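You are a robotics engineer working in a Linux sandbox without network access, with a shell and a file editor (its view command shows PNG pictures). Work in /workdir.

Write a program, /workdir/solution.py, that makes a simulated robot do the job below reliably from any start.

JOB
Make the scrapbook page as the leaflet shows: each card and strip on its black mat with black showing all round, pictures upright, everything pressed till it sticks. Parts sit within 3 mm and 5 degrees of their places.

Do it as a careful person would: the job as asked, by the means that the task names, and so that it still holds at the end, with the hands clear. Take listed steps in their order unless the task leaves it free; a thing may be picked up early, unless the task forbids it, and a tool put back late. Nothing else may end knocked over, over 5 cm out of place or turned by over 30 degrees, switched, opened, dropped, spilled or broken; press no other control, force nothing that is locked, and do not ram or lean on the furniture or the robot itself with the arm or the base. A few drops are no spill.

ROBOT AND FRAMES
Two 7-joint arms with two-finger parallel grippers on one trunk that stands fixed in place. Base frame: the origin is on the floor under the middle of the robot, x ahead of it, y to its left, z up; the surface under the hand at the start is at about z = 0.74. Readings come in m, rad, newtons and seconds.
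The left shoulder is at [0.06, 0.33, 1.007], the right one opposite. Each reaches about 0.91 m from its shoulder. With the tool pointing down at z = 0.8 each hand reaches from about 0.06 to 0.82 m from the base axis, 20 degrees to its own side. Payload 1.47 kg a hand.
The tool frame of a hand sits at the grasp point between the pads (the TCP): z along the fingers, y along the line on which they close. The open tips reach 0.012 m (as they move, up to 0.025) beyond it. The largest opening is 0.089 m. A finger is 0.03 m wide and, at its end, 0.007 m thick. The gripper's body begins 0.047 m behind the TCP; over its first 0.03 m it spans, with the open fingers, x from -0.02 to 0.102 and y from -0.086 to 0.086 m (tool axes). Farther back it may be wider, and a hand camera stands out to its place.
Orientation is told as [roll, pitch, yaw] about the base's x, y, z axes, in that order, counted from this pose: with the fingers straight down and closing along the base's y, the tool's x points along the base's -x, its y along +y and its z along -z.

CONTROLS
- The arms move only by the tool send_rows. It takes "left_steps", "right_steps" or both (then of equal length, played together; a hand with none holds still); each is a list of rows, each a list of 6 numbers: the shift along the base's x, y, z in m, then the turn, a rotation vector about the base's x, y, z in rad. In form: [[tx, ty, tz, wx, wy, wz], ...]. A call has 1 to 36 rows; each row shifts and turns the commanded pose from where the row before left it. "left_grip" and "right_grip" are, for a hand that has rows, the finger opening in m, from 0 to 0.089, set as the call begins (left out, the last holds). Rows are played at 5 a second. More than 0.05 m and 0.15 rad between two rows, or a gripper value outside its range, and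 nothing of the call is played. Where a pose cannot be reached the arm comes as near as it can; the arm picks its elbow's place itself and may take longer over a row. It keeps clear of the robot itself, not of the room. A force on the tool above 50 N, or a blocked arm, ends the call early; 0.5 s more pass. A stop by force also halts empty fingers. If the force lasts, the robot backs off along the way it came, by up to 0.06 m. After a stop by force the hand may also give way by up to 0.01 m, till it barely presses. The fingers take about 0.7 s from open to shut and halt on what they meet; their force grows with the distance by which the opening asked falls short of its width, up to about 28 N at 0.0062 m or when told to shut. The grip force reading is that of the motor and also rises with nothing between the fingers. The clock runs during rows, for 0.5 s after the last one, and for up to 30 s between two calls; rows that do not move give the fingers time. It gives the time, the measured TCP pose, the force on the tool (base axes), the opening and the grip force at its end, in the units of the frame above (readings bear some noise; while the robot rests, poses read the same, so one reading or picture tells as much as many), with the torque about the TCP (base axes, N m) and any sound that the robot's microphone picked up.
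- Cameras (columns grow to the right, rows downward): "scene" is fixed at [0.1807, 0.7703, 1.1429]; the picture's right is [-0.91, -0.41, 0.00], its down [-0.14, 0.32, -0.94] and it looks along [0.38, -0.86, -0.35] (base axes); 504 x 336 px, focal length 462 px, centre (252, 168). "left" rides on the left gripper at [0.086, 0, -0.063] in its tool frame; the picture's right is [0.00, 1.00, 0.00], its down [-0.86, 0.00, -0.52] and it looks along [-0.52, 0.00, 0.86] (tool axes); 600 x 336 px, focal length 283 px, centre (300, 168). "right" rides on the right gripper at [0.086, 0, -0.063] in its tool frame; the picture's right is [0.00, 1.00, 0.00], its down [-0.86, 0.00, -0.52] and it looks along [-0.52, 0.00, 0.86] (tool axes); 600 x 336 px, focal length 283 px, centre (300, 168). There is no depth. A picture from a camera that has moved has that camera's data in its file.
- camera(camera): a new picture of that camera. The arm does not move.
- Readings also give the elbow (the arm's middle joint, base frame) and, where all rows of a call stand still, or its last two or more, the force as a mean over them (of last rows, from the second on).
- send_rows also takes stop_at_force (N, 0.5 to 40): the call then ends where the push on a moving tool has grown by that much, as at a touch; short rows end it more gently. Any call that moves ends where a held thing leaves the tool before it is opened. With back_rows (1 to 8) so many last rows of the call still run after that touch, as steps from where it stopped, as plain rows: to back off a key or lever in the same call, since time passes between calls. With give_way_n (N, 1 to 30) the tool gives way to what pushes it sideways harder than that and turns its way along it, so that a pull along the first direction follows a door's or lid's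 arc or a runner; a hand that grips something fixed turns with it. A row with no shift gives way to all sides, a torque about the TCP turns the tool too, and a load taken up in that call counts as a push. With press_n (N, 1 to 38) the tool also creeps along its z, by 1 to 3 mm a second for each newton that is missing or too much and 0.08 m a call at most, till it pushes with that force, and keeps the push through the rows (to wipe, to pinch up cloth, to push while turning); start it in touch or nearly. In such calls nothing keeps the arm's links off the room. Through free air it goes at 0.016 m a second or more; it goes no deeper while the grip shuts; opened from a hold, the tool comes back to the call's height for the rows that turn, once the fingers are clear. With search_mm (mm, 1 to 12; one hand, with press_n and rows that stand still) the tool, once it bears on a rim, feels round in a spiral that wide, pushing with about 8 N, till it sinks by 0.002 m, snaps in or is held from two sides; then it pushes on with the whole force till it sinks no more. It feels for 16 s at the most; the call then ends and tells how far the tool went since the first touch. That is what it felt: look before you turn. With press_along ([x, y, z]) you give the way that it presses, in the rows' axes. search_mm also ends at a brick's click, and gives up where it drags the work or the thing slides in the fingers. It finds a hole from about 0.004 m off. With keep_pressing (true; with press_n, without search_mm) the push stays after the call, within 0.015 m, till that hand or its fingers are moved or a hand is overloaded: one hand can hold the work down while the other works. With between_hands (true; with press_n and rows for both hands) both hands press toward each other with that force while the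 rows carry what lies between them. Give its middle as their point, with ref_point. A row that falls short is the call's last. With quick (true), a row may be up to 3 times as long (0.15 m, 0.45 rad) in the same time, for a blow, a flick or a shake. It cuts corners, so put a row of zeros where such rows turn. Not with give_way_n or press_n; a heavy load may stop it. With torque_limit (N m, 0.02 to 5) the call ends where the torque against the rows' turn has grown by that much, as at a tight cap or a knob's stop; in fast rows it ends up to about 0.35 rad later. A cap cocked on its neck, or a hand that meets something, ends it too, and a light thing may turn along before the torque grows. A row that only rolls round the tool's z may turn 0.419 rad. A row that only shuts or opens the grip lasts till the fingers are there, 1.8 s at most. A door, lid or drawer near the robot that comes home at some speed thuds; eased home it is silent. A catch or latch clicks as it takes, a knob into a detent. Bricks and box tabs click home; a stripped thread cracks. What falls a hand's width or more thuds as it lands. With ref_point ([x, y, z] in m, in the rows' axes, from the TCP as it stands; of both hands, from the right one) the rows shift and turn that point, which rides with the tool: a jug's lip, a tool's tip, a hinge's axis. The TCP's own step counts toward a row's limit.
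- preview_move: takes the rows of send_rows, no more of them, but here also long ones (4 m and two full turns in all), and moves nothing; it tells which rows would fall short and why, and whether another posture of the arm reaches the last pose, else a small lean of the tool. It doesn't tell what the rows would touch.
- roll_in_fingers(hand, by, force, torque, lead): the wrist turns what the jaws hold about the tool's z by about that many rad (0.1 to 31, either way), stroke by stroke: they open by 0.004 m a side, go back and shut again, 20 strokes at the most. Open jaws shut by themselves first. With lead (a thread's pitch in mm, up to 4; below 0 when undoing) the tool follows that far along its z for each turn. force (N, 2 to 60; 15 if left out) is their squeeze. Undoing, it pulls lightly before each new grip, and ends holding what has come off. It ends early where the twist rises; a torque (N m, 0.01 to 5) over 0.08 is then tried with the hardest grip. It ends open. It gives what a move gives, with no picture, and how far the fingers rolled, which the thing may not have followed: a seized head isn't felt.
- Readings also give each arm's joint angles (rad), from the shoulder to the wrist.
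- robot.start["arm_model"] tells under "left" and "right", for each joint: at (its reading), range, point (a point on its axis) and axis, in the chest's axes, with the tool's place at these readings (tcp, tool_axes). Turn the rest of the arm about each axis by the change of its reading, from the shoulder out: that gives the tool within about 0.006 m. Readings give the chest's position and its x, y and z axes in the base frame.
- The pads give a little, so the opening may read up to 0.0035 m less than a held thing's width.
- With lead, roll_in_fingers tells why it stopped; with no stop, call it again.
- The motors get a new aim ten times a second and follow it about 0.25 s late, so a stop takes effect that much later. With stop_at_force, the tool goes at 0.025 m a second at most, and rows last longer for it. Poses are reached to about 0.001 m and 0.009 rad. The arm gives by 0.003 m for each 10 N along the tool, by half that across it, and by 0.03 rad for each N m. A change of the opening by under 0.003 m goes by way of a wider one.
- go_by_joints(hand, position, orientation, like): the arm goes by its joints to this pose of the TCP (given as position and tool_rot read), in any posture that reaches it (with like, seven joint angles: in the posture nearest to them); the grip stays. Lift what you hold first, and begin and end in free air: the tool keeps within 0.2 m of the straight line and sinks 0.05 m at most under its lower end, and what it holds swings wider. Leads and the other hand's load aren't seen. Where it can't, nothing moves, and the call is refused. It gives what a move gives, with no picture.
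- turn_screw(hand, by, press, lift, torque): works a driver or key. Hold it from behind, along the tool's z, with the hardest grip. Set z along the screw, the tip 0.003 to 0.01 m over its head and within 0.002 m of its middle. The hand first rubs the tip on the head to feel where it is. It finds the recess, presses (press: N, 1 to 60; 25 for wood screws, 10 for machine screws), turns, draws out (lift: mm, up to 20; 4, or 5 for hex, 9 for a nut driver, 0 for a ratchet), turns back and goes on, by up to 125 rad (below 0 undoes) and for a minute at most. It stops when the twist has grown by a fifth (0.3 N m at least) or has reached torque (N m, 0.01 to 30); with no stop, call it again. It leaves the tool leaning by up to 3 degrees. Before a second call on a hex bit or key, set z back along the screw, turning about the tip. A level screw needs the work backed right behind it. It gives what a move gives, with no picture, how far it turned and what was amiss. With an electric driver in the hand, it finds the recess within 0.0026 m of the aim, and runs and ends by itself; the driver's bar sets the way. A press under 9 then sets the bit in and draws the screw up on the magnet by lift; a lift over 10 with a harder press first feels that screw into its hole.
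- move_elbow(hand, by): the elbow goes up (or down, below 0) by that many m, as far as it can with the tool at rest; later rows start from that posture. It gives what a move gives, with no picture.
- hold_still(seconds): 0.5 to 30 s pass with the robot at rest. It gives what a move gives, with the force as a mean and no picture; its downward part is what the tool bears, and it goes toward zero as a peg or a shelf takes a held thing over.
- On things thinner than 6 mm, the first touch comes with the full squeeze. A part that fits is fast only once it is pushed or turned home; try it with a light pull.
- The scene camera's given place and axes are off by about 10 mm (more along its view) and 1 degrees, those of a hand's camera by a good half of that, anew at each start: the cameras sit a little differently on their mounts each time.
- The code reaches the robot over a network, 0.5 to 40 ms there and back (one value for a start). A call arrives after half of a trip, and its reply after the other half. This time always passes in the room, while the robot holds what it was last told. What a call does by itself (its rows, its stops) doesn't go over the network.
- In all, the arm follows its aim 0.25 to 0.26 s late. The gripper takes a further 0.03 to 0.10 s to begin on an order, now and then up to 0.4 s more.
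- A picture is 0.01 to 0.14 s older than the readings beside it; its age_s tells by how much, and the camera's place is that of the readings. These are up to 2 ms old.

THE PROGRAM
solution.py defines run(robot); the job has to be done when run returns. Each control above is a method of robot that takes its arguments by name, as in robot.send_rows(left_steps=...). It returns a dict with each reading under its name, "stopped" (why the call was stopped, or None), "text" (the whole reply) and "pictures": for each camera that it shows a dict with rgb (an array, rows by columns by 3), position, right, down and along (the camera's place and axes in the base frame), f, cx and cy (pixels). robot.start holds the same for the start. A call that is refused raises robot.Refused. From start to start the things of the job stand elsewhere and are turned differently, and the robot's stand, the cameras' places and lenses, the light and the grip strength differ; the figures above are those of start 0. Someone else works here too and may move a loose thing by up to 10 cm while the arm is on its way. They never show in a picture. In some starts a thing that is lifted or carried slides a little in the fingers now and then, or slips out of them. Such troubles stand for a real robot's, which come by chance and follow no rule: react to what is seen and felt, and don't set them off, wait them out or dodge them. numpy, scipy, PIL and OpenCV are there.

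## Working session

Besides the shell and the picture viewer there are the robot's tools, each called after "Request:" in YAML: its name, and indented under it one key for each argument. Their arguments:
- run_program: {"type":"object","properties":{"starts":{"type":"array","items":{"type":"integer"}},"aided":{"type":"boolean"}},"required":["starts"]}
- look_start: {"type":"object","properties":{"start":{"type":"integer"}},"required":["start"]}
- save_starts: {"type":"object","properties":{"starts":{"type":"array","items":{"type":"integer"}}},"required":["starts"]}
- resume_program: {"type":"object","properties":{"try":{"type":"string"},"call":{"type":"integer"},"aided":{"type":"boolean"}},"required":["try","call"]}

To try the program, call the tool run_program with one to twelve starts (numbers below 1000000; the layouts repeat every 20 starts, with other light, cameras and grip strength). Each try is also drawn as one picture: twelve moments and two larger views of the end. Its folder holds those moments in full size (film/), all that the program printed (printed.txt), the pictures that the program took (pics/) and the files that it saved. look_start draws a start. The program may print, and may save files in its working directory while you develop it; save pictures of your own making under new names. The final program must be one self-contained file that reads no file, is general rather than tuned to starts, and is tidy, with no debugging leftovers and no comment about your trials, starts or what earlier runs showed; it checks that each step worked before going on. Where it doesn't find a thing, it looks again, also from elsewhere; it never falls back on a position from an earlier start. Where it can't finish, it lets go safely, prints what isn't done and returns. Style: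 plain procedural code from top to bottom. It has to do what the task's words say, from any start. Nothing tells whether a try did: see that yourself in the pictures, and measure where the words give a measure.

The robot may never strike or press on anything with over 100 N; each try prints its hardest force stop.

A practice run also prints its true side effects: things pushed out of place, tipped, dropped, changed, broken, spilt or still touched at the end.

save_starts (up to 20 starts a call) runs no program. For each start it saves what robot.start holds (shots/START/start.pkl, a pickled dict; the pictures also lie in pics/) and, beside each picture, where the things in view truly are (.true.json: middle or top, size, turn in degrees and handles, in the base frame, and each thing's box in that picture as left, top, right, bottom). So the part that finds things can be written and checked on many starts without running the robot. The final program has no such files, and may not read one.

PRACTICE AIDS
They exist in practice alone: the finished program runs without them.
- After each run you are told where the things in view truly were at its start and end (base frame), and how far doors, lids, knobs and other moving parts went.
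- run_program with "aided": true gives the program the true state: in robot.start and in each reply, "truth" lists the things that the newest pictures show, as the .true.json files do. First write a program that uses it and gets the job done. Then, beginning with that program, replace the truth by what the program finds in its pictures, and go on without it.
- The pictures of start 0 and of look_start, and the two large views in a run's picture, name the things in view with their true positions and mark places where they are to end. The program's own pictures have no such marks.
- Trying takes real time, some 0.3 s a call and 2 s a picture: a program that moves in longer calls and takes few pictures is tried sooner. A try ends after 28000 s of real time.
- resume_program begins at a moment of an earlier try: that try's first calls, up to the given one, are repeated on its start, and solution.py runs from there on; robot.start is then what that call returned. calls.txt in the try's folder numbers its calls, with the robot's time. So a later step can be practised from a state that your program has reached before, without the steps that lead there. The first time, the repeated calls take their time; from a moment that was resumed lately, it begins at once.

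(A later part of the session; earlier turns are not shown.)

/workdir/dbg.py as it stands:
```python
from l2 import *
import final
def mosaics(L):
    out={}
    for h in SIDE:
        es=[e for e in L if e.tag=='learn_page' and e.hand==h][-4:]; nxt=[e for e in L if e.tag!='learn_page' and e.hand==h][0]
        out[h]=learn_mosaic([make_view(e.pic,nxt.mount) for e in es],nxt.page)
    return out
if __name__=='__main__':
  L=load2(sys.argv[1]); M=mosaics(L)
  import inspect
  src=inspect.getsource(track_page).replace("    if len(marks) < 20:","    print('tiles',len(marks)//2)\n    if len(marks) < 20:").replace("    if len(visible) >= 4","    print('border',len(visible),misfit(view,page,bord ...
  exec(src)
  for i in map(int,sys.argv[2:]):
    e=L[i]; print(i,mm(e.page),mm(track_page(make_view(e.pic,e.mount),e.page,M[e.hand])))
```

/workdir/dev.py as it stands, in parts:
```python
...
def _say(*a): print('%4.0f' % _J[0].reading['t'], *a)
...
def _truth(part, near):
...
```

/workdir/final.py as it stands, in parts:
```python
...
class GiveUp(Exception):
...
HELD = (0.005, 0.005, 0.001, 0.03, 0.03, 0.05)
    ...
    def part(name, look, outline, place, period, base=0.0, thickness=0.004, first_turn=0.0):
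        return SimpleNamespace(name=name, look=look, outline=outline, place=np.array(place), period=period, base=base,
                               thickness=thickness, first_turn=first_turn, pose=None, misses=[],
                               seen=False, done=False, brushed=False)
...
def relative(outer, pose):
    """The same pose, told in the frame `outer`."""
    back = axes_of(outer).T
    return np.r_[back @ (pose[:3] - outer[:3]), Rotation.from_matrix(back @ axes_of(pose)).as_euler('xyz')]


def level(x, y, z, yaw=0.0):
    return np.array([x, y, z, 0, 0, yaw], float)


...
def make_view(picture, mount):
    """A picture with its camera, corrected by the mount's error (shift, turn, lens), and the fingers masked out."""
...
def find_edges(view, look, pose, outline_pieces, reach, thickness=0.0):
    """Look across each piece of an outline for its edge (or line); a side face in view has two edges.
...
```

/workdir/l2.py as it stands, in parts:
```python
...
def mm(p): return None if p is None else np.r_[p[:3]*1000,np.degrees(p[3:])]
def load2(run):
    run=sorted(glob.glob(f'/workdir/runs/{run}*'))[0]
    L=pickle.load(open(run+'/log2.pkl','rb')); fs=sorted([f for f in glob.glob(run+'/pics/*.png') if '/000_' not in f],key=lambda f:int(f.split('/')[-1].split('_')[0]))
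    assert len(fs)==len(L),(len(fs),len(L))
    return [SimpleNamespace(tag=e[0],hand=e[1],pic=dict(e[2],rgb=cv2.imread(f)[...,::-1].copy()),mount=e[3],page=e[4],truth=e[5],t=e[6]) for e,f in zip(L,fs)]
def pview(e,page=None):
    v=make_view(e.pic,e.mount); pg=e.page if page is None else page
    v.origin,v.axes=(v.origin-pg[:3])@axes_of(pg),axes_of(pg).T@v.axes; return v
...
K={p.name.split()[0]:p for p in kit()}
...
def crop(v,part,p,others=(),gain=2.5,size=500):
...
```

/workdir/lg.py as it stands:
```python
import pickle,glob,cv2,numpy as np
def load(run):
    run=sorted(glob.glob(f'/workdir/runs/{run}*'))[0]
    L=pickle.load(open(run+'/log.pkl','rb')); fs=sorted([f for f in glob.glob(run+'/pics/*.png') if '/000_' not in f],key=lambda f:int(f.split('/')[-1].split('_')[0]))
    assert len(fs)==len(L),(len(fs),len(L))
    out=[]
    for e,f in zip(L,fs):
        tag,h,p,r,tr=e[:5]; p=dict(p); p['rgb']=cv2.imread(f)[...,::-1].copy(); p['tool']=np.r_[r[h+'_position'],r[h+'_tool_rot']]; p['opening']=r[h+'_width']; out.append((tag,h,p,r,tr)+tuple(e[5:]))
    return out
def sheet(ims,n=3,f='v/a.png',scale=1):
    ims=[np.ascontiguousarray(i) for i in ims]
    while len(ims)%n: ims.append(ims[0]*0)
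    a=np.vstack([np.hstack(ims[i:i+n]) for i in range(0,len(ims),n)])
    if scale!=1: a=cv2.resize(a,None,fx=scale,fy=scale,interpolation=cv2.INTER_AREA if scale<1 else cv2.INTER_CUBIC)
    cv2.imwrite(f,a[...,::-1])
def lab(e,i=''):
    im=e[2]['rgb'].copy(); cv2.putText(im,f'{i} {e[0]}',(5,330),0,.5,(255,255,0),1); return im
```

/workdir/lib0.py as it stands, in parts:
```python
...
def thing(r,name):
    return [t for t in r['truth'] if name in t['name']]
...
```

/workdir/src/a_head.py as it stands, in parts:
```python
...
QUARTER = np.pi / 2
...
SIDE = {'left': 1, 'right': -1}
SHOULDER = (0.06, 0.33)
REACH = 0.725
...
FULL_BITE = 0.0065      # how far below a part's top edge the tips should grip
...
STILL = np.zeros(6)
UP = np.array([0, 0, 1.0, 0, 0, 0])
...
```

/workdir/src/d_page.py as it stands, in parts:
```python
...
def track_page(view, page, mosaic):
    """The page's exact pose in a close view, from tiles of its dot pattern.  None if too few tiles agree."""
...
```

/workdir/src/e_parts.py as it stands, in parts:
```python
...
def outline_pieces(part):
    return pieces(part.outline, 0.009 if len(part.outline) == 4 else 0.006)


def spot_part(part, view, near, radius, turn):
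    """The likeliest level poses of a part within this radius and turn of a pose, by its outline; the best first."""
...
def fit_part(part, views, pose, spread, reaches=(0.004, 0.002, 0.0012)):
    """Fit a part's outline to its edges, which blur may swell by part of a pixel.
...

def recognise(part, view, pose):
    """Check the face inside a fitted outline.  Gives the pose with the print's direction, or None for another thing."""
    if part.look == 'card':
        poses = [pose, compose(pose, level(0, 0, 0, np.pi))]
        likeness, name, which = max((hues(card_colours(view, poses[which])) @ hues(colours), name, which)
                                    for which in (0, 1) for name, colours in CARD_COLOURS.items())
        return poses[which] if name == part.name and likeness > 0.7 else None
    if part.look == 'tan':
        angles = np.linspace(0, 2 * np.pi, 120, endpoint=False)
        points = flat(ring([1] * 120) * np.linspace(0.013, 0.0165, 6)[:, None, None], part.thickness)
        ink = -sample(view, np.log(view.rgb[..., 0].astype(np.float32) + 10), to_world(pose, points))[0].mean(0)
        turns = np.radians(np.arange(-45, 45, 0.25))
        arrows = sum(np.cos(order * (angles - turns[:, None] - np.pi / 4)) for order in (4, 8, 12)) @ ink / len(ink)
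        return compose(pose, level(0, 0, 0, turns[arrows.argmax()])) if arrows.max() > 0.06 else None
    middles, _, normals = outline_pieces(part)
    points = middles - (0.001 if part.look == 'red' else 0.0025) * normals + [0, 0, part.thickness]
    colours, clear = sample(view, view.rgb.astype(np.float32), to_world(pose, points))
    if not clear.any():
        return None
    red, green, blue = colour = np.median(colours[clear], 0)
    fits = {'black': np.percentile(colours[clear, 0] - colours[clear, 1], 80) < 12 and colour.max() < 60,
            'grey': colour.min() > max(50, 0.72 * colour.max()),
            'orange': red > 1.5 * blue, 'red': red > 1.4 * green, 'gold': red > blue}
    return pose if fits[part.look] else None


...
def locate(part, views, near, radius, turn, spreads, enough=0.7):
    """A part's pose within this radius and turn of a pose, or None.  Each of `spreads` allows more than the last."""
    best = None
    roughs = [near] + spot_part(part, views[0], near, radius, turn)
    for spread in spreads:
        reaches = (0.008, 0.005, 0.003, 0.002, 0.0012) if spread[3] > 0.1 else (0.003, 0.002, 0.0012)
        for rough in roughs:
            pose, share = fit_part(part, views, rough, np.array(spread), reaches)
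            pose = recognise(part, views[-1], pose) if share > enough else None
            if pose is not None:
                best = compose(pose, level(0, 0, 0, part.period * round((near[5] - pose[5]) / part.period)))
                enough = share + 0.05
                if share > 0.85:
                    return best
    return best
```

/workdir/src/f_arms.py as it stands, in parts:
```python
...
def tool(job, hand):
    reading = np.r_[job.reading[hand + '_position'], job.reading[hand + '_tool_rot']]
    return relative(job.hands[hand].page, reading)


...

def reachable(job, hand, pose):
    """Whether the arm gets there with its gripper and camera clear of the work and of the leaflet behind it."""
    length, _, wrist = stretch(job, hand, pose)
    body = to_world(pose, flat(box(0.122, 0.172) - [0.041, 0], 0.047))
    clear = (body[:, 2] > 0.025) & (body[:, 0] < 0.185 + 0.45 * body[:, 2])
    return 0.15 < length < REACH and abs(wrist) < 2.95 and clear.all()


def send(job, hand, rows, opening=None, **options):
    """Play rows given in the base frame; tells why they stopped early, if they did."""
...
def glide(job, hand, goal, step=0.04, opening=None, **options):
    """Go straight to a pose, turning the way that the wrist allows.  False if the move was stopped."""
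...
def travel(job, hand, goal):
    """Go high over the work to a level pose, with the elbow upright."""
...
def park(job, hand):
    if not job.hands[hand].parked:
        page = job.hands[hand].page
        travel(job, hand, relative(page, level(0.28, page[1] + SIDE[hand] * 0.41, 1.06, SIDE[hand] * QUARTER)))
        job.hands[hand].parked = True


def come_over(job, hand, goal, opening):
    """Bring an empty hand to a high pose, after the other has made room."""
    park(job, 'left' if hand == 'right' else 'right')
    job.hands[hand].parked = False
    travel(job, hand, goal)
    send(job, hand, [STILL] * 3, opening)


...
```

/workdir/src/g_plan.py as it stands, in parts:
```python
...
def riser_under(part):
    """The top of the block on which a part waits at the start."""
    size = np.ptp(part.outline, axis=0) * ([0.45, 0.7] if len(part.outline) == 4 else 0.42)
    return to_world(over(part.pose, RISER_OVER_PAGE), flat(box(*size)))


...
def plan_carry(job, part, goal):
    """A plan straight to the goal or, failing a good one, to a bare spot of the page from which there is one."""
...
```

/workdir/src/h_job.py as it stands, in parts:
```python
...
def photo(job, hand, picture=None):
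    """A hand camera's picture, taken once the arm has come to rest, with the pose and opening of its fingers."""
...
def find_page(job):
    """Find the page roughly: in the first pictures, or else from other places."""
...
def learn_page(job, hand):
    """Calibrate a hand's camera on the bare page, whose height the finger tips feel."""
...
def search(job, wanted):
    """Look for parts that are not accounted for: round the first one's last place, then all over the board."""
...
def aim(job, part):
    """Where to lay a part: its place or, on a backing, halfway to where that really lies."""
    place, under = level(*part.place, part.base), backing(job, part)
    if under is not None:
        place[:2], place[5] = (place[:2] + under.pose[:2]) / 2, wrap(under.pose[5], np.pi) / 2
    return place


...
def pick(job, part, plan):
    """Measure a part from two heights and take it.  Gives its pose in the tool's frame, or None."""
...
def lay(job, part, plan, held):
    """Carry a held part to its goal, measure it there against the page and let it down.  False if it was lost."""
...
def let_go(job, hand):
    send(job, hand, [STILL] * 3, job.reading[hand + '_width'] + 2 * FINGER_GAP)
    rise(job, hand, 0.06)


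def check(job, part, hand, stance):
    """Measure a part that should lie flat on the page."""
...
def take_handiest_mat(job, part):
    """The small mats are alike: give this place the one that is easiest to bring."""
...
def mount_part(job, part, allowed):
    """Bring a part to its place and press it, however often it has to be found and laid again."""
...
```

```bash
cd /workdir; grep -A9 "plan aeroplane" runs/038_start1/out.txt | grep "plan\|TRAVEL\|settle" | head -12 | cut -c1-170; grep -B1 -A40 "DROP aero" runs/038_start6/out.txt | grep "check aero\|touch\|pressing\|laid" | grep -v "True off\|False off" | cut -c1-130;  grep -A22 "DROP hills" runs/038_start11/out.txt | grep -v settle | cut -c1-150; grep -A4 "DROP aero" runs/038_start16/out.txt | cut -c1-150; python3 l2.py 038_start11 81 83 84 85 88 92
```

```text
1238  plan aeroplane right 22 cost 10.6 tips [-119.6  344.9    3.9    0.     0.    -0.2] 
1252    TRAVEL SHORT [-119.6  344.9  120.     0.     0.    -0.2] [-79.3 268.7 117.7   0.4   0.1 -54.6]
1256   #102 pick aeroplane [-122.   344.2   11.2    0.    -0.     0.7] | [-121.   344.     6.5    0. ]
1257  plan aeroplane right 22 cost 10.6 tips [-122.   344.1    9.7    0.     0.     0.7] 
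1258    TRAVEL SHORT [-122.   344.1  120.     0.     0.     0.7] [-79.3 268.7 117.7   0.4   0.1 -54.6]
1262   #104 pick aeroplane [-122.2  344.2   13.7    0.    -0.     0.9] | [-121.   344.     6.5    0. ]
1336    settle True  [ 39.2 -73.1  68.2 -53.6]
1337  plan aeroplane right 22 cost 14.6 tips [-122.2  344.1   12.2    0.     0.     0.9] 
1338    TRAVEL SHORT [-122.2  344.1  120.     0.     0.     0.9] [-81.9 271.6 114.4   0.4  -0.1 -52.8]
1343   #106 pick aeroplane [-122.3  344.3   13.9   -0.    -0.     0.8] | [-121.   344.     6.5    0. ]
1416    settle True  [ 39.3 -73.2  68.  -53.6]
1417  plan aeroplane right 11 CORNER cost 17.8 tips [-111.1  344.4   19.6    0.    28.6 -179.2] 
1335  laid [ 126.9 -115.2    0. ] tip z 1.1 [-0.7, 0.0, 0.0]
1340   #106 check aeroplane [ 126.9 -115.2   -0.1   -0.     0.     0.5] | [ 127.  -116.    -0.5    0. ]
1356    touch True -0.0
1359    pressing [-0.7, -0.1, 14.2]
1364   #107 check aeroplane [ 128.8 -115.1   -0.3   -0.     0.    -2.3] | [ 129.  -115.    -0.5   -2. ]
1400  laid [ 127.1 -114.4    0.2] tip z 1.7 [0.6, 1.1, -0.6]
1404   #111 check aeroplane [ 127.2 -114.8   -0.1   -0.     0.     0.6] | [ 127.  -115.    -0.5    0. ]
1420    touch True -0.1
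1423    pressing [-1.0, 0.7, 14.4]
1428   #112 check aeroplane None | [ 178.  -113.    66.5   -1. ] tilt 6
1433   #113 check aeroplane None | [ 177.  -114.   101.5    0. ] tilt 5
1443    touch True 0.2
1446    pressing [0.2, 0.6, 14.4]
1454   #114 check aeroplane [ 131.5 -114.8   -0.4   -0.     0.     2.6] | [ 131.  -115.     0.5    3. ]
 957  DROP hills print at 0.43 0.0427
 963  refind True [430.2  40.6 748.    0.    0.   -0.1]
 972   #81 search hills print [ -54.9 -163.5    0.5    0.1    0.     0.7] | [ -55. -164.    0.    1.] tilt 2
 972  plan hills print right 4 cost 10.5 tips [ -54.9 -163.5    0.     0.     0.    90.7] 
 982   #83 pick hills print [ -54.9 -163.8    0.6    0.7    0.     0.6] | [ -55. -164.    0.    1.] tilt 2
 991  picked 0.051 21.7 [ -0.2   0.  -22.    0.7   0.2 -89.7]
 994   #84 carry hills print [  9.4 -76.4   9.4  -0.2   0.1  -0. ] | [  9. -95.  10.   0.] tilt 2
1002  laid [  9.5 -93.8  -0.1] tip z 5.9 [0.3, -0.5, -0.4]
1007   #85 check hills print None | [   9. -113.    4.    0.]
1012   #86 check hills print None | [   9. -113.    4.    0.]
1012  check hills print False off 0.6
1024  refind True [429.9  40.7 748.    0.    0.   -0. ]
1033   #88 search hills print [   9.7 -112.3    5.8    0.    -0.    -0.4] | [   9. -113.    4.    0.]
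1033  plan hills print right 64 cost 10.0 tips [   9.7 -112.3    4.     0.     0.   -90.4] 
1040   #90 pick hills print [   9.7 -112.7    4.2    0.2   -0.    -0.3] | [   9. -113.    4.    0.]
1049  picked 0.0511 22.6 [  0.2   0.  -22.7   0.2  -0.1  89.7]
1052   #91 carry hills print [  8.6 -92.3  11.3  -0.1  -0.1   0.1] | [  8. -93.  11.   0.]
1203  DROP aeroplane at 0.80 0.0328
1210  refind True [480.4  89.1 748.    0.    0.   -0.2]
1222   #96 search aeroplane [ 76.3 -25.6   2.9 -20.1  -9.4  73.6] | [ 74.  -25.    8.5  70. ] tilt 23
1222  plan aeroplane None
Stopped: no hand can take the aeroplane to its place
```

View /workdir/v/a.png

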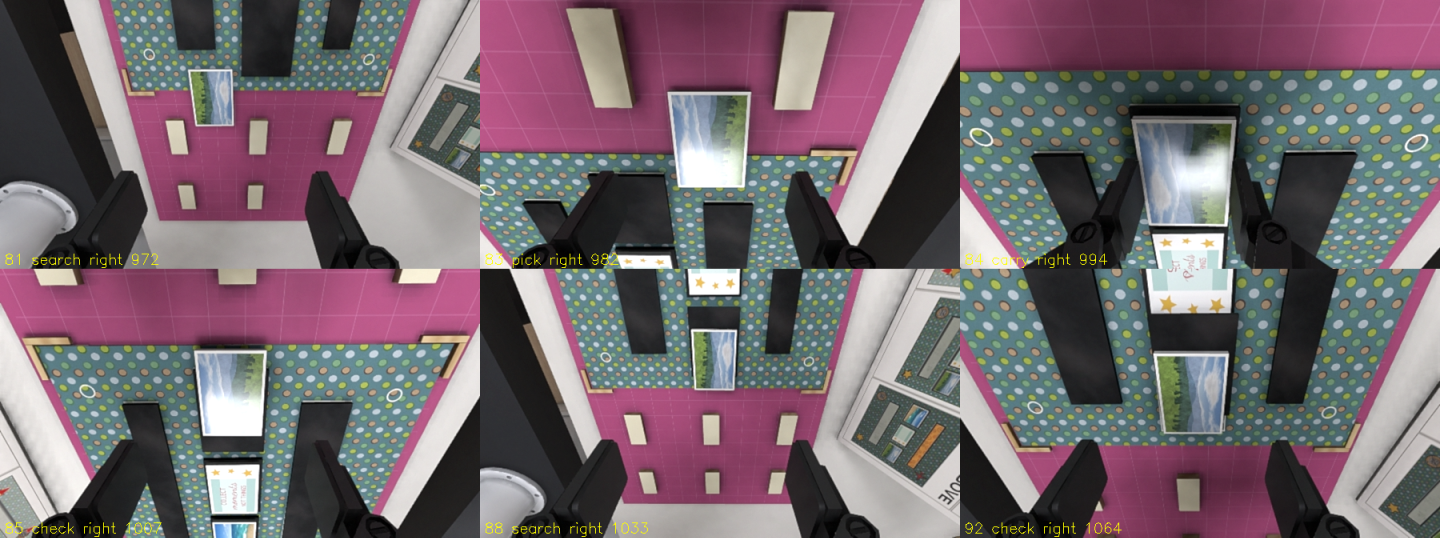

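```bash
cd /workdir; python3 - <<'EOF'
from dbg import *
from PIL import Image
L=load2('038_start11'); M=mosaics(L); e=L[84]; pg=track_page(make_view(e.pic,e.mount),e.page,M[e.hand]); v=pview(e,pg); v.clear[:]=1; part=K['hills']
near=level(.009,-.0945,.0095); ims=[]
for r in [near]+spot_part(part,v,near,.015,.25):
    p,s=fit_part(part,[v],r,np.array(HELD),(.003,.002,.0012)); print(mm(r),mm(p),round(s,2),recognise(part,v,p) is not None)
im,Mx=crop(v,part,near,(),1.0,600)
mk,_=find_edges(v,'card',near,outline_pieces(part),.003,.004)
for a in mk[:,3:5]@Mx[:,:2].T+Mx[:,2]: cv2.circle(im,tuple(map(int,a)),3,(255,0,0),-1)
Image.fromarray(im).save('v/a.png')
EOF
```

```text
[  9.  -94.5   9.5   0.    0.    0. ] [  9.4 -94.    9.5   1.7   0.7  -0.2] 1.0 False
[  9.  -94.5   9.5   0.    0.    0. ] [  9.4 -94.    9.5   1.7   0.7  -0.2] 1.0 False
[ 10.6 -80.1   9.5   0.    0.    0. ] [  9.5 -78.2   9.5   1.4   0.6  -0.3] 0.58 True
```

View /workdir/v/a.png

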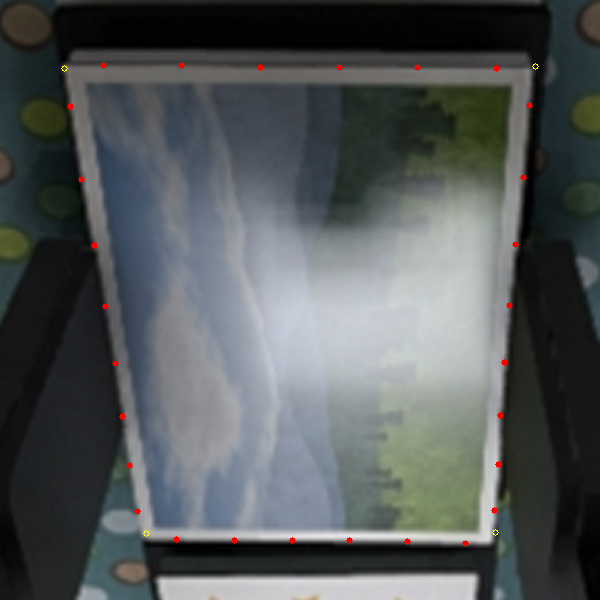

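```bash
cd /workdir; python3 - <<'EOF'
def sub(f,a,b,n=1):
    s=open(f).read(); assert s.count(a)>=1,(f,a); open(f,'w').write(s.replace(a,b) if n==0 else s.replace(a,b,n))
sub('src/e_parts.py','''def recognise(part, view, pose):
    """Check the face inside a fitted outline.  Gives the pose with the print's direction, or None for another thing."""
''','''def recognise(part, view, pose, expected):
    """Check the face inside a fitted outline.  Gives the pose with the print's direction, or None for another thing.

    A card that is `expected` in about this pose passes unless it plainly is another, for glare can hide its print.
    """
''')
sub('src/e_parts.py','''        return poses[which] if name == part.name and likeness > 0.7 else None
''','''        if expected:
            return pose if (name, which) == (part.name, 0) or likeness < 0.88 else None
        return poses[which] if name == part.name and likeness > 0.75 else None
''')
sub('src/e_parts.py',"recognise(part, views[-1], pose)","recognise(part, views[-1], pose, turn < QUARTER)")
sub('src/f_arms.py','''def reachable(job, hand, pose):
    """Whether the arm gets there with its gripper and camera clear of the work and of the leaflet behind it."""
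''','''def parking(job, hand):
    """Where an idle hand waits: beyond the left end of the board, or over its right end, next to the wall."""
    page = job.hands[hand].page
    return relative(page, level(0.28, 0.56 if hand == 'left' else page[1] - 0.41, 1.06, SIDE[hand] * QUARTER))


def reachable(job, hand, pose):
    """Whether the arm gets there, clear of the other hand, of the work and of the leaflet behind it."""
''')
sub('src/f_arms.py','''    return 0.15 < length < REACH and abs(wrist) < 2.95 and clear.all()''','''    room = np.linalg.norm(pose[:2] - parking(job, OTHER[hand])[:2])
    return 0.15 < length < REACH and abs(wrist) < 2.95 and clear.all() and room > 0.2''')
sub('src/f_arms.py','''        page = job.hands[hand].page
        travel(job, hand, relative(page, level(0.28, page[1] + SIDE[hand] * 0.41, 1.06, SIDE[hand] * QUARTER)))
''','''        travel(job, hand, parking(job, hand))
''')
sub('src/f_arms.py',"park(job, 'left' if hand == 'right' else 'right')","park(job, OTHER[hand])")
sub('src/a_head.py',"SHOULDER =","OTHER = {'left': 'right', 'right': 'left'}\nSHOULDER =")
EOF
cat > xb.py <<'EOF'

def _setup(job):
    find_page(job); [learn_page(job, h) for h in SIDE]; search(job, job.parts); job.risers = [riser_under(p) for p in job.parts if p.seen]
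def _mf(job, h): return np.array(job.reading[h + '_mean force'])
def _pullup(job, h, n=22):
    out = []; z0 = tool(job, h)[2]
    for k in range(n):
        send(job, h, [UP * .0003, STILL, STILL, STILL], give_way_n=1); out.append('%.1f/%.1f' % ((tool(job, h)[2] - z0) * 1e3, _mf(job, h)[2] if h + '_mean force' in job.reading else job.reading[h + '_ft_force'][2]))
        if tool(job, h)[2] - z0 > .002: break
    return ' '.join(out)
def _zs(job, h, part):
    photo(job, h); return _truth(part, part.pose)
def _bonds(job, part, forces, under=None):
    plan = plan_carry(job, part, aim(job, part)); held = pick(job, part, plan); h = plan.hand
    lay(job, part, plan, held); home = tool(job, h)
    for F in forces:
        glide(job, h, home + UP * .001, .002); glide(job, h, home - UP * .003, .0003, stop_at_force=.8)
        send(job, h, [STILL] * 14, press_n=F, give_way_n=1); f = job.reading[h + '_ft_force']
        send(job, h, [STILL] * 8, press_n=1.5, give_way_n=1)
        p = _pullup(job, h); glide(job, h, home + UP * .01, .002)
        _say('RES', part.name, F, f, p, '|', _zs(job, h, part), under and _truth(under, under.pose))
    glide(job, h, home, .001, stop_at_force=2); let_go(job, h); check(job, part, h, tool(job, h))
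def make_page(job):
    global FULL_BITE
    _setup(job); FULL_BITE = .0035
    mat, card = job.parts[2], job.parts[7]; take_handiest_mat(job, mat)
    _bonds(job, mat, [1, 2, 3, 5, 8, 15, 25, 15, 3]); mount_part(job, mat, .0025)
    _bonds(job, card, [1, 2, 3, 5, 8, 15, 25, 15, 3], mat)
EOF
sh build.sh xb.py
```

```text
1127 final.py
```

Request:
run_program:
  starts: [11]
  aided: true

```text
start 11: the program ran to its end; ended at 688 s after 435 calls; force stops 0; side effects: none; picture: runs/039_start11/film.png
truly, at the start (base frame, m): thin black strip middle [0.47, 0.285, 0.756], turned 0.0 degrees; orange pattern strip middle [0.47, 0.23, 0.756], turned 0.0 degrees; small black mat middle [0.545, -0.292, 0.756], turned -90.0 degrees; small beach print middle [0.545, -0.178, 0.756], turned -90.0 degrees; small black mat middle [0.435, -0.292, 0.756], turned -90.0 degrees; motto card middle [0.435, -0.178, 0.756], turned -90.0 degrees; small black mat middle [0.325, -0.292, 0.756], turned -90.0 degrees; small hills print middle [0.325, -0.178, 0.756], turned -90.0 degrees; broad black strip middle [0.47, 0.414, 0.756], turned 0.0 degrees; grey marbled band middle [0.47, 0.346, 0.756], turned 0.0 degrees; gold chipboard star middle [0.312, 0.245, 0.757], turned -90.0 degrees; brown chipboard compass middle [0.31, 0.315, 0.756], turned -90.0 degrees; red chipboard aeroplane middle [0.31, 0.385, 0.757], turned -90.0 degrees; polka-dot album page middle [0.43, 0.04, 0.747], turned -90.0 degrees; pink project board middle [0.43, 0.04, 0.747], turned -90.0 degrees; scrapbook page leaflet middle [0.744, -0.002, 0.873], turned -96.0 degrees
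truly, at the end (base frame, m): thin black strip middle [0.47, 0.285, 0.756], turned 0.0 degrees; orange pattern strip middle [0.47, 0.23, 0.756], turned 0.0 degrees; small black mat middle [0.545, -0.292, 0.756], turned -90.0 degrees; small beach print middle [0.545, -0.178, 0.756], turned -90.0 degrees; small black mat middle [0.435, -0.292, 0.756], turned -90.0 degrees; motto card middle [0.435, -0.178, 0.756], turned -90.0 degrees; small hills print middle [0.44, -0.054, 0.754], turned -90.0 degrees; broad black strip middle [0.47, 0.414, 0.756], turned 0.0 degrees; grey marbled band middle [0.47, 0.346, 0.756], turned 0.0 degrees; gold chipboard star middle [0.312, 0.245, 0.757], turned -90.0 degrees; brown chipboard compass middle [0.31, 0.315, 0.756], turned -90.0 degrees; red chipboard aeroplane middle [0.31, 0.385, 0.757], turned -90.0 degrees
Not done: left mat, middle mat, broad black strip, thin black strip, beach print, motto card, hills print, grey band, orange strip, aeroplane, compass, star
```

```bash
cd /workdir; grep "RES\|Error\|picked\|laid\|STOP\|SOUND" runs/039_start11/out.txt
```

```text
 159  picked 0.0581 22.0 [  0.7   0.  -22.9   0.4  -0.2  90.1]
 171  laid [ 10.5 -93.8  -0. ] tip z 2.4 [0.4, -0.1, -0.4]
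 194 RES right mat 1 [-0.1, -1.3, 3.9] 0.0/0.1 0.0/-0.2 0.0/0.0 1.1/-0.1 1.1/-0.2 1.1/0.0 1.1/-0.0 2.3/-0.1 | [ 10. -92.  12.   0.] None
 216 RES right mat 2 [-0.9, -1.0, 1.9] 0.0/0.1 0.0/0.2 0.0/0.2 1.2/-0.2 1.2/-0.1 1.2/0.1 2.4/-0.0 | [ 10. -93.  12.   0.] None
 236 RES right mat 3 [-0.5, -1.7, 2.5] 0.0/-0.3 0.0/-0.2 1.1/-0.3 1.1/0.2 1.1/0.1 2.2/0.2 | [  9. -93.  11.   0.] None
 278 RES right mat 5 [-1.5, 0.4, 5.7] 0.0/1.5 0.0/2.7 0.0/2.7 0.0/3.3 0.0/2.0 0.0/2.8 0.0/2.0 0.0/2.3 0.0/2.0 0.0/3.4 -0.2/2.3 -0.2/3.0 -0.2/1.8 -0.2/2.4 -0.2/1.8 -0.2/2.5 -0.2/1.6 -0.2/2.7 -0.2/2.1 -0.2/3.0 -0.1/2.0 -0.1/2.7 | [ 11. -92.  11.   0.] None
 300 RES right mat 8 [1.3, 0.6, 5.1] 0.0/0.3 0.0/0.1 0.0/0.2 1.1/-0.1 1.1/0.0 1.1/-0.2 2.2/-0.2 | [ 10. -92.  12.   0.] None
 325 RES right mat 15 [1.6, 1.1, 13.2] 0.0/2.0 0.2/0.6 0.2/0.3 0.2/0.2 1.0/-0.1 1.0/-0.1 1.0/-0.2 1.0/0.0 2.0/0.0 | [ 12. -92.  11.   0.] None
 352 RES right mat 25 [-0.6, 0.5, 26.6] 0.0/2.6 0.0/2.5 0.1/1.0 0.1/1.0 0.1/0.7 0.1/0.6 1.4/0.2 1.4/-0.2 1.4/0.1 1.4/-0.1 2.2/0.2 | [ 12. -93.  13.   0.] None
 374 RES right mat 15 [1.7, 0.1, 14.4] 0.0/0.4 0.0/-0.1 1.1/-0.0 1.1/0.2 1.1/-0.0 1.1/-0.0 2.0/-0.1 | [ 11. -93.  13.   0.] None
 398 RES right mat 3 [-0.5, 0.1, 2.7] 0.1/0.9 0.1/0.6 0.1/0.1 0.1/0.1 1.1/-0.1 1.1/0.1 1.1/0.1 2.1/-0.1 | [ 11. -93.  11.   0.] None
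 444  picked 0.0514 20.7 [  0.5   0.  -22.1  -0.   -0.1  90.4]
 458  laid [ 10.8 -94.4  -0.2] tip z 4.8 [-0.4, -0.5, -0.7]
 482 RES hills print 1 [-0.2, -0.2, 0.5] 0.0/2.2 0.1/0.9 0.1/0.6 0.1/0.3 0.1/0.4 0.1/0.1 1.1/-0.4 1.1/-0.2 1.1/-0.0 2.1/-0.1 | [ 11. -96.  15.   0.] tilt 1 [ 10. -94.   0.   0.]
 505 RES hills print 2 [-0.1, 0.6, 2.4] 0.0/0.8 0.0/0.0 0.0/0.0 0.0/0.3 1.0/-0.1 1.0/-0.1 1.0/-0.1 1.0/-0.1 2.0/0.1 | [  9. -95.  14.   0.] [ 10. -94.   0.   0.]
 527 RES hills print 3 [0.3, -0.1, 2.5] 0.0/0.2 0.1/-0.0 0.9/-0.1 0.9/0.4 0.9/-0.2 0.9/-0.0 2.0/0.1 | [ 10. -96.  15.  -1.] [ 10. -94.   0.   0.]
 547 RES hills print 5 [-1.3, 0.0, 5.0] 0.0/0.2 0.1/-0.3 1.2/0.0 1.2/0.2 1.2/-0.2 2.3/-0.1 | [  9. -95.  14.   0.] [ 10. -94.   0.   0.]
 568 RES hills print 8 [0.5, -0.7, 8.0] 0.0/0.3 0.0/0.5 1.2/-0.0 1.2/-0.2 1.2/0.1 1.2/-0.1 2.1/0.1 | [ 10. -95.  15.   0.] [ 10. -93.   0.   0.]
 599 RES hills print 15 [-1.1, -0.5, 14.3] 0.0/2.6 -0.1/2.0 -0.1/2.6 -0.1/1.2 -0.1/2.3 0.1/0.7 0.1/0.5 0.1/0.5 0.1/0.3 0.1/0.1 1.2/-0.1 1.2/0.1 1.2/-0.0 2.2/0.2 | [ 10. -94.  15.  -1.] [ 10. -93.   0.   0.]
 624 RES hills print 25 [1.3, 0.9, 24.8] 0.0/2.4 0.4/0.8 0.4/0.5 0.4/0.2 0.4/-0.1 1.2/-0.1 1.2/-0.0 1.2/0.0 1.2/0.1 2.3/0.2 | [ 11. -95.  16.   0.] tilt 1 [  8. -94.   0.   0.]
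 652 RES hills print 15 [1.3, -0.8, 14.2] 0.0/2.3 0.0/2.9 0.1/1.0 0.1/0.5 0.1/0.5 0.1/0.7 0.1/0.3 1.2/-0.1 1.2/-0.1 1.2/0.0 1.2/-0.1 2.3/0.1 | [ 10. -95.  15.   0.] [  8. -94.   0.   0.]
 673 RES hills print 3 [0.5, -1.1, 2.5] 0.0/0.5 0.0/0.3 0.0/0.3 1.1/-0.3 1.1/-0.0 1.1/0.3 1.1/-0.1 2.1/-0.2 | [ 11. -96.  15.   0.] [  8. -94.   0.   0.]
```

```bash
cd /workdir && ls && cat build.sh && wc -l src/*.py && cat src/a_head.py src/b_kit.py src/c_geometry.py
```

```text
aided.py
an0.py
an1.py
an2.py
an3.py
an4.py
build.sh
cal.pkl
cc.pkl
cc.py
cc2.py
dbg.py
dev.py
dots.pkl
dots_code.py
ev.py
final.py
l2.py
lg.py
lib0.py
m1.txt
m2.txt
mc.py
mkmos.py
mkset.py
mos.pkl
page.npy
pics
rs.py
runs
sd.py
set.pkl
sh.sh
shots
sm.py
solution.py
src
src_v1
start0
t1.py
t10.py
t11.py
t12.py
t13.py
t2.py
t3.py
t4.py
t5.py
t6.py
t7.py
t8.py
t9.py
v
vl.py
x1.py
xb.py
xdrop.py
xlib.py
xpush.py
xpush2.py
xpush3.py
xs1.py
cd /workdir; cat src/[a-h]_*.py > final.py; if [ "$1" = final ]; then cp final.py solution.py; else cat final.py dev.py $1 > solution.py; fi; python3 -c "import solution"; wc -l final.py
   61 src/a_head.py
   41 src/b_kit.py
  166 src/c_geometry.py
  110 src/d_page.py
  126 src/e_parts.py
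  126 src/f_arms.py
  119 src/g_plan.py
  378 src/h_job.py
 1127 total
"""Make the scrapbook page of the leaflet.

The program finds the page, calibrates both hand cameras on it, and then takes the parts in the leaflet's order:
find, pick, measure over the place, set down, check, press, check again.

A pose is [x, y, z, roll, pitch, yaw] in the base frame.  On the page, u points to the top of the page and v to its
left.  A part's own axes are u and v as it lies on the finished page, with z = 0 at its underside.
"""
from itertools import product
from types import SimpleNamespace

import cv2
import numpy as np
from scipy import ndimage
from scipy.optimize import least_squares
from scipy.spatial.transform import Rotation

QUARTER = np.pi / 2


class GiveUp(Exception):
    """The job cannot be taken further."""


# ---------------------------------------------------------------- the robot (metres, newtons)

SIDE = {'left': 1, 'right': -1}
OTHER = {'left': 'right', 'right': 'left'}
SHOULDER = (0.06, 0.33)
REACH = 0.725
WRIST_OVER_TCP = 0.247
WIDEST = 0.089
CORNER_TILT = 0.5       # how far the hand leans to reach into a gap with the corners of its fingers
FINGER_GAP = 0.003      # between each open finger and the part
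FULL_BITE = 0.0065      # how far below a part's top edge the tips should grip
SQUEEZE = 0.008         # how much less than a part's width the fingers are told
TOUCH_SINK = 0.0003     # how far the tips give at a light touch
CARRY_CLEARANCE = 0.014
PRESS_FORCE = 15
STILL = np.zeros(6)
UP = np.array([0, 0, 1.0, 0, 0, 0])
# How far a part's pose may differ from a guess, in each of its six numbers.
PLACED = (0.005, 0.005, 0.0007, 0.004, 0.004, 0.05)
LYING = (0.005, 0.005, 0.004, 0.004, 0.004, 0.05)
TILTED = (0.01, 0.01, 0.008, 0.2, 0.2, 0.1)
HELD = (0.005, 0.005, 0.001, 0.03, 0.03, 0.05)

# ---------------------------------------------------------------- the kit and the leaflet (metres)

PAGE_SIZE = 0.305
BOARD_SIZE = (0.33, 0.80)
PAGE_OVER_TABLE = 0.008
BOARD_UNDER_PAGE = 0.002
RISER_OVER_PAGE = 0.006
TABLE_Z = 0.74
# The white guide boxes printed on the page: u, v, width, length.
GUIDES = [(0.086, 0, 0.028, 0.209), (-0.070, 0, 0.040, 0.209)] + [(0.010, v, 0.056, 0.081) for v in (0.094, 0, -0.094)]
FENCE = np.array([(153, 153), (153, 126), (159, 126), (159, 159), (126, 159), (126, 153)]) / 1000
RESTING_PLACES = [(-0.070, 0), (-0.122, 0), (-0.132, 0.04), (-0.132, -0.04)]
MAP_HALF = 600


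def box(width, length):
    return np.array([[1, 1], [-1, 1], [-1, -1], [1, -1]]) * [width / 2, length / 2]


def ring(radii):
    angles = 2 * np.pi * np.arange(len(radii)) / len(radii)
    return np.c_[np.cos(angles), np.sin(angles)] * np.array(radii)[:, None]


HALF_PLANE = np.array([(1.8, -17), (2.6, -4.8), (19.3, 5.8), (19.3, 8.3), (2.3, 1.6), (1.9, 14.3), (8, 18.3), (8, 20.3)])
AEROPLANE = np.vstack([(0, -20.5), HALF_PLANE, (0, 19), HALF_PLANE[::-1] * [-1, 1]]) / 1000

# Patches of a card that tell which it is and which way up (u, v, half sizes), and their colours on each card.
CARD_PROBES = [(0.016, 0, 0.005, 0.03), (-0.018, 0, 0.004, 0.03), (0.0145, -0.0305, 0.002, 0.002),
               (-0.0145, -0.0305, 0.002, 0.002)]
CARD_COLOURS = {'beach print': [-0.25, 0.21, 0.08, -0.19, -0.26, 0.23, -0.33, -0.04],
                'motto card': [-0.05, -0.06, -0.09, -0.07, 0.11, -0.24, 0.11, -0.24],
                'hills print': [-0.05, 0.06, -0.15, -0.55, -0.07, 0.08, -0.16, -0.27]}


def kit():
    """The parts in the leaflet's order."""
    def part(name, look, outline, place, period, base=0.0, thickness=0.004, first_turn=0.0):
        return SimpleNamespace(name=name, look=look, outline=outline, place=np.array(place), period=period, base=base,
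                               thickness=thickness, first_turn=first_turn, pose=None, misses=[],
                               seen=False, done=False, brushed=False)
    half, whole = np.pi, 2 * np.pi
    return [part('left mat', 'black', box(0.058, 0.083), (0.010, 0.094), half),
            part('middle mat', 'black', box(0.058, 0.083), (0.010, 0), half),
            part('right mat', 'black', box(0.058, 0.083), (0.010, -0.094), half),
            part('broad black strip', 'black', box(0.042, 0.211), (-0.070, 0), half, first_turn=QUARTER),
            part('thin black strip', 'black', box(0.030, 0.211), (0.086, 0), half, first_turn=QUARTER),
            part('beach print', 'card', box(0.051, 0.076), (0.010, 0.094), whole, 0.004),
            part('motto card', 'card', box(0.051, 0.076), (0.010, 0), whole, 0.004),
            part('hills print', 'card', box(0.051, 0.076), (0.010, -0.094), whole, 0.004),
            part('grey band', 'grey', box(0.035, 0.204), (-0.070, 0), half, 0.004, first_turn=QUARTER),
            part('orange strip', 'orange', box(0.023, 0.204), (0.086, 0), half, 0.004, first_turn=QUARTER),
            part('aeroplane', 'red', AEROPLANE, (0.127, -0.1146), whole, thickness=0.005),
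            part('compass', 'tan', ring([0.018] * 20), (-0.124, 0.110), QUARTER),
            part('star', 'gold', ring([0.020, 0.010] * 5), (-0.124, -0.110), whole / 5, thickness=0.005)]

# ---------------------------------------------------------------- geometry

def wrap(angle, period=2 * np.pi):
    return (angle + period / 2) % period - period / 2


def axes_of(pose):
    return Rotation.from_euler('xyz', pose[3:]).as_matrix()


def to_world(pose, points):
    return points @ axes_of(pose).T + pose[:3]


def compose(outer, inner):
    """The pose in the base frame of what has the pose `inner` in the frame `outer`."""
    return np.r_[to_world(outer, inner[:3]), Rotation.from_matrix(axes_of(outer) @ axes_of(inner)).as_euler('xyz')]


def relative(outer, pose):
    """The same pose, told in the frame `outer`."""
    back = axes_of(outer).T
    return np.r_[back @ (pose[:3] - outer[:3]), Rotation.from_matrix(back @ axes_of(pose)).as_euler('xyz')]


def level(x, y, z, yaw=0.0):
    return np.array([x, y, z, 0, 0, yaw], float)


def over(pose, height):
    """The level pose at this height above or below a pose."""
    return level(pose[0], pose[1], height, pose[5])


def flat(points, z=0.0):
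    """Points of a plane, given their height."""
    return np.concatenate([points, np.broadcast_to(z, points.shape[:-1])[..., None]], -1)


def pieces(outline, length):
    """Cut an anticlockwise outline into pieces: their middles, half vectors along them and outward normals."""
    middles, halves = [], []
    for a, b in zip(outline, np.roll(outline, -1, 0)):
        count = max(1, round(np.linalg.norm(b - a) / length))
        middles += [a + (b - a) * (k + 0.5) / count for k in range(count)]
        halves += [(b - a) / count / 2] * count
    halves = np.array(halves)
    normals = halves[:, ::-1] * [1, -1] / np.linalg.norm(halves, axis=1, keepdims=True)
    return flat(np.array(middles)), flat(halves), flat(normals)


def grid(half_u, half_v, step):
    """Points of a level patch, laid out as a picture whose rows run along u and whose columns run along v."""
    u, v = (step * np.arange(-round(half / step), round(half / step) + 1) for half in (half_u, half_v))
    return flat(np.stack(np.meshgrid(u, v, indexing='ij'), -1))


# ---------------------------------------------------------------- cameras

def tip_depth(opening):
    """How far the finger tips reach beyond the TCP; they swing on links."""
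    return np.sqrt(0.055 ** 2 - (opening / 2 - 0.009) ** 2) - 0.0296


def make_view(picture, mount):
    """A picture with its camera, corrected by the mount's error (shift, turn, lens), and the fingers masked out."""
    axes = Rotation.from_matrix(np.stack([picture['right'], picture['down'], picture['along']], 1)).as_matrix()
    view = SimpleNamespace(rgb=picture['rgb'], origin=picture['position'] + axes @ mount[:3],
                           axes=axes @ Rotation.from_rotvec(mount[3:6]).as_matrix(),
                           focus=picture['f'] * (1 + mount[6]), centre=np.array([picture['cx'], picture['cy']]) - 0.5,
                           clear=np.ones(picture['rgb'].shape[:2], np.float32), maps={})
    opening = picture['opening']
    for side in (1, -1):
        corners = np.array([[x, side * (opening / 2 + y), z - tip_depth(opening)]
                            for z, thickness in ((-0.0005, 0.009), (0.055, 0.033))
                            for x in (-0.0165, 0.0165) for y in (-0.0005, thickness)])
        pixels = project(view, to_world(picture['tool'], corners))
        cv2.fillConvexPoly(view.clear, cv2.convexHull(np.int32(pixels.round())), 0)
    return view


def project(view, points):
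    seen = (points - view.origin) @ view.axes
    return view.centre + view.focus * seen[..., :2] / np.maximum(seen[..., 2:], 1e-3)


def sample(view, image, points):
    """The image's values at points of the room, and whether each point is in clear view."""
    pixels = np.clip(project(view, points), -9, 9999).astype(np.float32).reshape(-1, points.shape[-2], 2)
    values = cv2.remap(image, pixels, None, cv2.INTER_LINEAR, borderMode=cv2.BORDER_REPLICATE)
    clear = cv2.remap(view.clear, pixels, None, cv2.INTER_LINEAR) > 0.99
    return values.reshape(points.shape[:-1] + image.shape[2:]), clear.reshape(points.shape[:-1])


def colour_map(view, look):
    """A map that is high on things of this look."""
    if look not in view.maps:
        red, green, blue = np.moveaxis(view.rgb.astype(np.float32), -1, 0)
        if look == 'page':
            view.maps[look] = 100 * np.log((green + 12) / (red + 12))
        elif look == 'black':
            soft = cv2.GaussianBlur(view.rgb.astype(np.float32), (0, 0), 0.7)
            view.maps[look] = -soft.max(-1) - 80 * np.ptp(soft, axis=-1) / (soft.max(-1) + 10)
        elif look in ('card', 'grey', 'line'):
            view.maps[look] = np.minimum(np.minimum(red, green), blue)
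        elif look == 'red':
            view.maps[look] = np.maximum(red - 1.5 * np.maximum(green, blue), 0)
        else:
            view.maps[look] = np.minimum(red, 1.4 * green) - 0.6 * blue
    return view.maps[look]


def peak_offset(before, at, after):
    return 0.5 * (before - after) / np.minimum(before - 2 * at + after, -1e-9)


def find_edges(view, look, pose, outline_pieces, reach, thickness=0.0):
    """Look across each piece of an outline for its edge (or line); a side face in view has two edges.

    Gives the marks found (model points, their pixels, the pixel directions in which they count, their normals)
    and the normals of all pieces in view.
    """
    middles, halves, normals = outline_pieces
    eye = relative(pose, level(*view.origin))[:3]
    facing = ((eye - middles) * normals).sum(1) > 0
    step = 0.5 * np.median(np.linalg.norm(middles - eye, axis=1)) / view.focus
    across = step * np.arange(-int(reach / step) - 4, int(reach / step) + 5)
    along = np.linspace(-0.8, 0.8, 7)
    points = middles[:, None, None] + along[:, None, None] * halves[:, None, None] + across[:, None] * normals[:, None, None]
    lower = facing * {'black': 1.0, 'red': 0.0, 'orange': 0.0}.get(look, 0.45)
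    profiles, visible = 0, True
    for height, share in ((thickness, 1 - lower), (0, lower)):
        values, clear = sample(view, colour_map(view, look), to_world(pose, points + [0, 0, height]))
        profiles = profiles + share[:, None] * np.percentile(values, 70 if look == 'black' else 30, axis=1)
        visible = visible & clear.all((1, 2))
    if look == 'line':
        strength = -15 * ndimage.gaussian_filter1d(profiles, 2.5, order=2)[:, 3:-3]
    else:
        strength = -4.5 * ndimage.gaussian_filter1d(profiles, 1.8, order=1)[:, 3:-3]
    inner = strength[:, 1:-1]
    peaks = (inner >= strength[:, :-2]) & (inner > strength[:, 2:]) & (inner > 6)
    rank = peaks * inner / (10 - profiles[:, 4:-4] if look == 'black' else 1)
    peaks &= rank >= (0.35 if look == 'black' else 1.0) * rank.max(1, keepdims=True)
    rows = np.flatnonzero(visible & peaks.any(1))
    first = peaks[rows].argmax(1) + 1
    offsets = across[first + 3] + step * peak_offset(*(strength[rows, first + k] for k in (-1, 0, 1)))
    models = middles[rows] + np.outer(lower[rows] < 1, [0, 0, thickness])
    found = models + offsets[:, None] * normals[rows]
    pixels = project(view, to_world(pose, found))
    tangents = project(view, to_world(pose, found + 0.1 * halves[rows])) - pixels
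    directions = tangents[:, ::-1] * [1, -1] / np.linalg.norm(tangents, axis=1, keepdims=True)
    return np.c_[models, pixels, directions, normals[rows, :2]], normals[visible, :2]


def misfit(view, pose, marks):
    """How many pixels each mark lies from where the pose puts it."""
    return ((project(view, to_world(pose, marks[:, :3])) - marks[:, 3:5]) * marks[:, 5:7]).sum(1)


def robust_fit(residuals, start, expected, spread, scale):
    """Fit numbers to marks, passing over marks more than `scale` pixels out; each is known beforehand to `spread`."""
    def costs(change):
        errors = residuals(expected + change * spread) / scale
        return np.r_[np.sign(errors) * np.sqrt(np.log1p(errors ** 2)), change]
    return expected + spread * least_squares(costs, (start - expected) / spread, xtol=1e-4, ftol=1e-4).x
```

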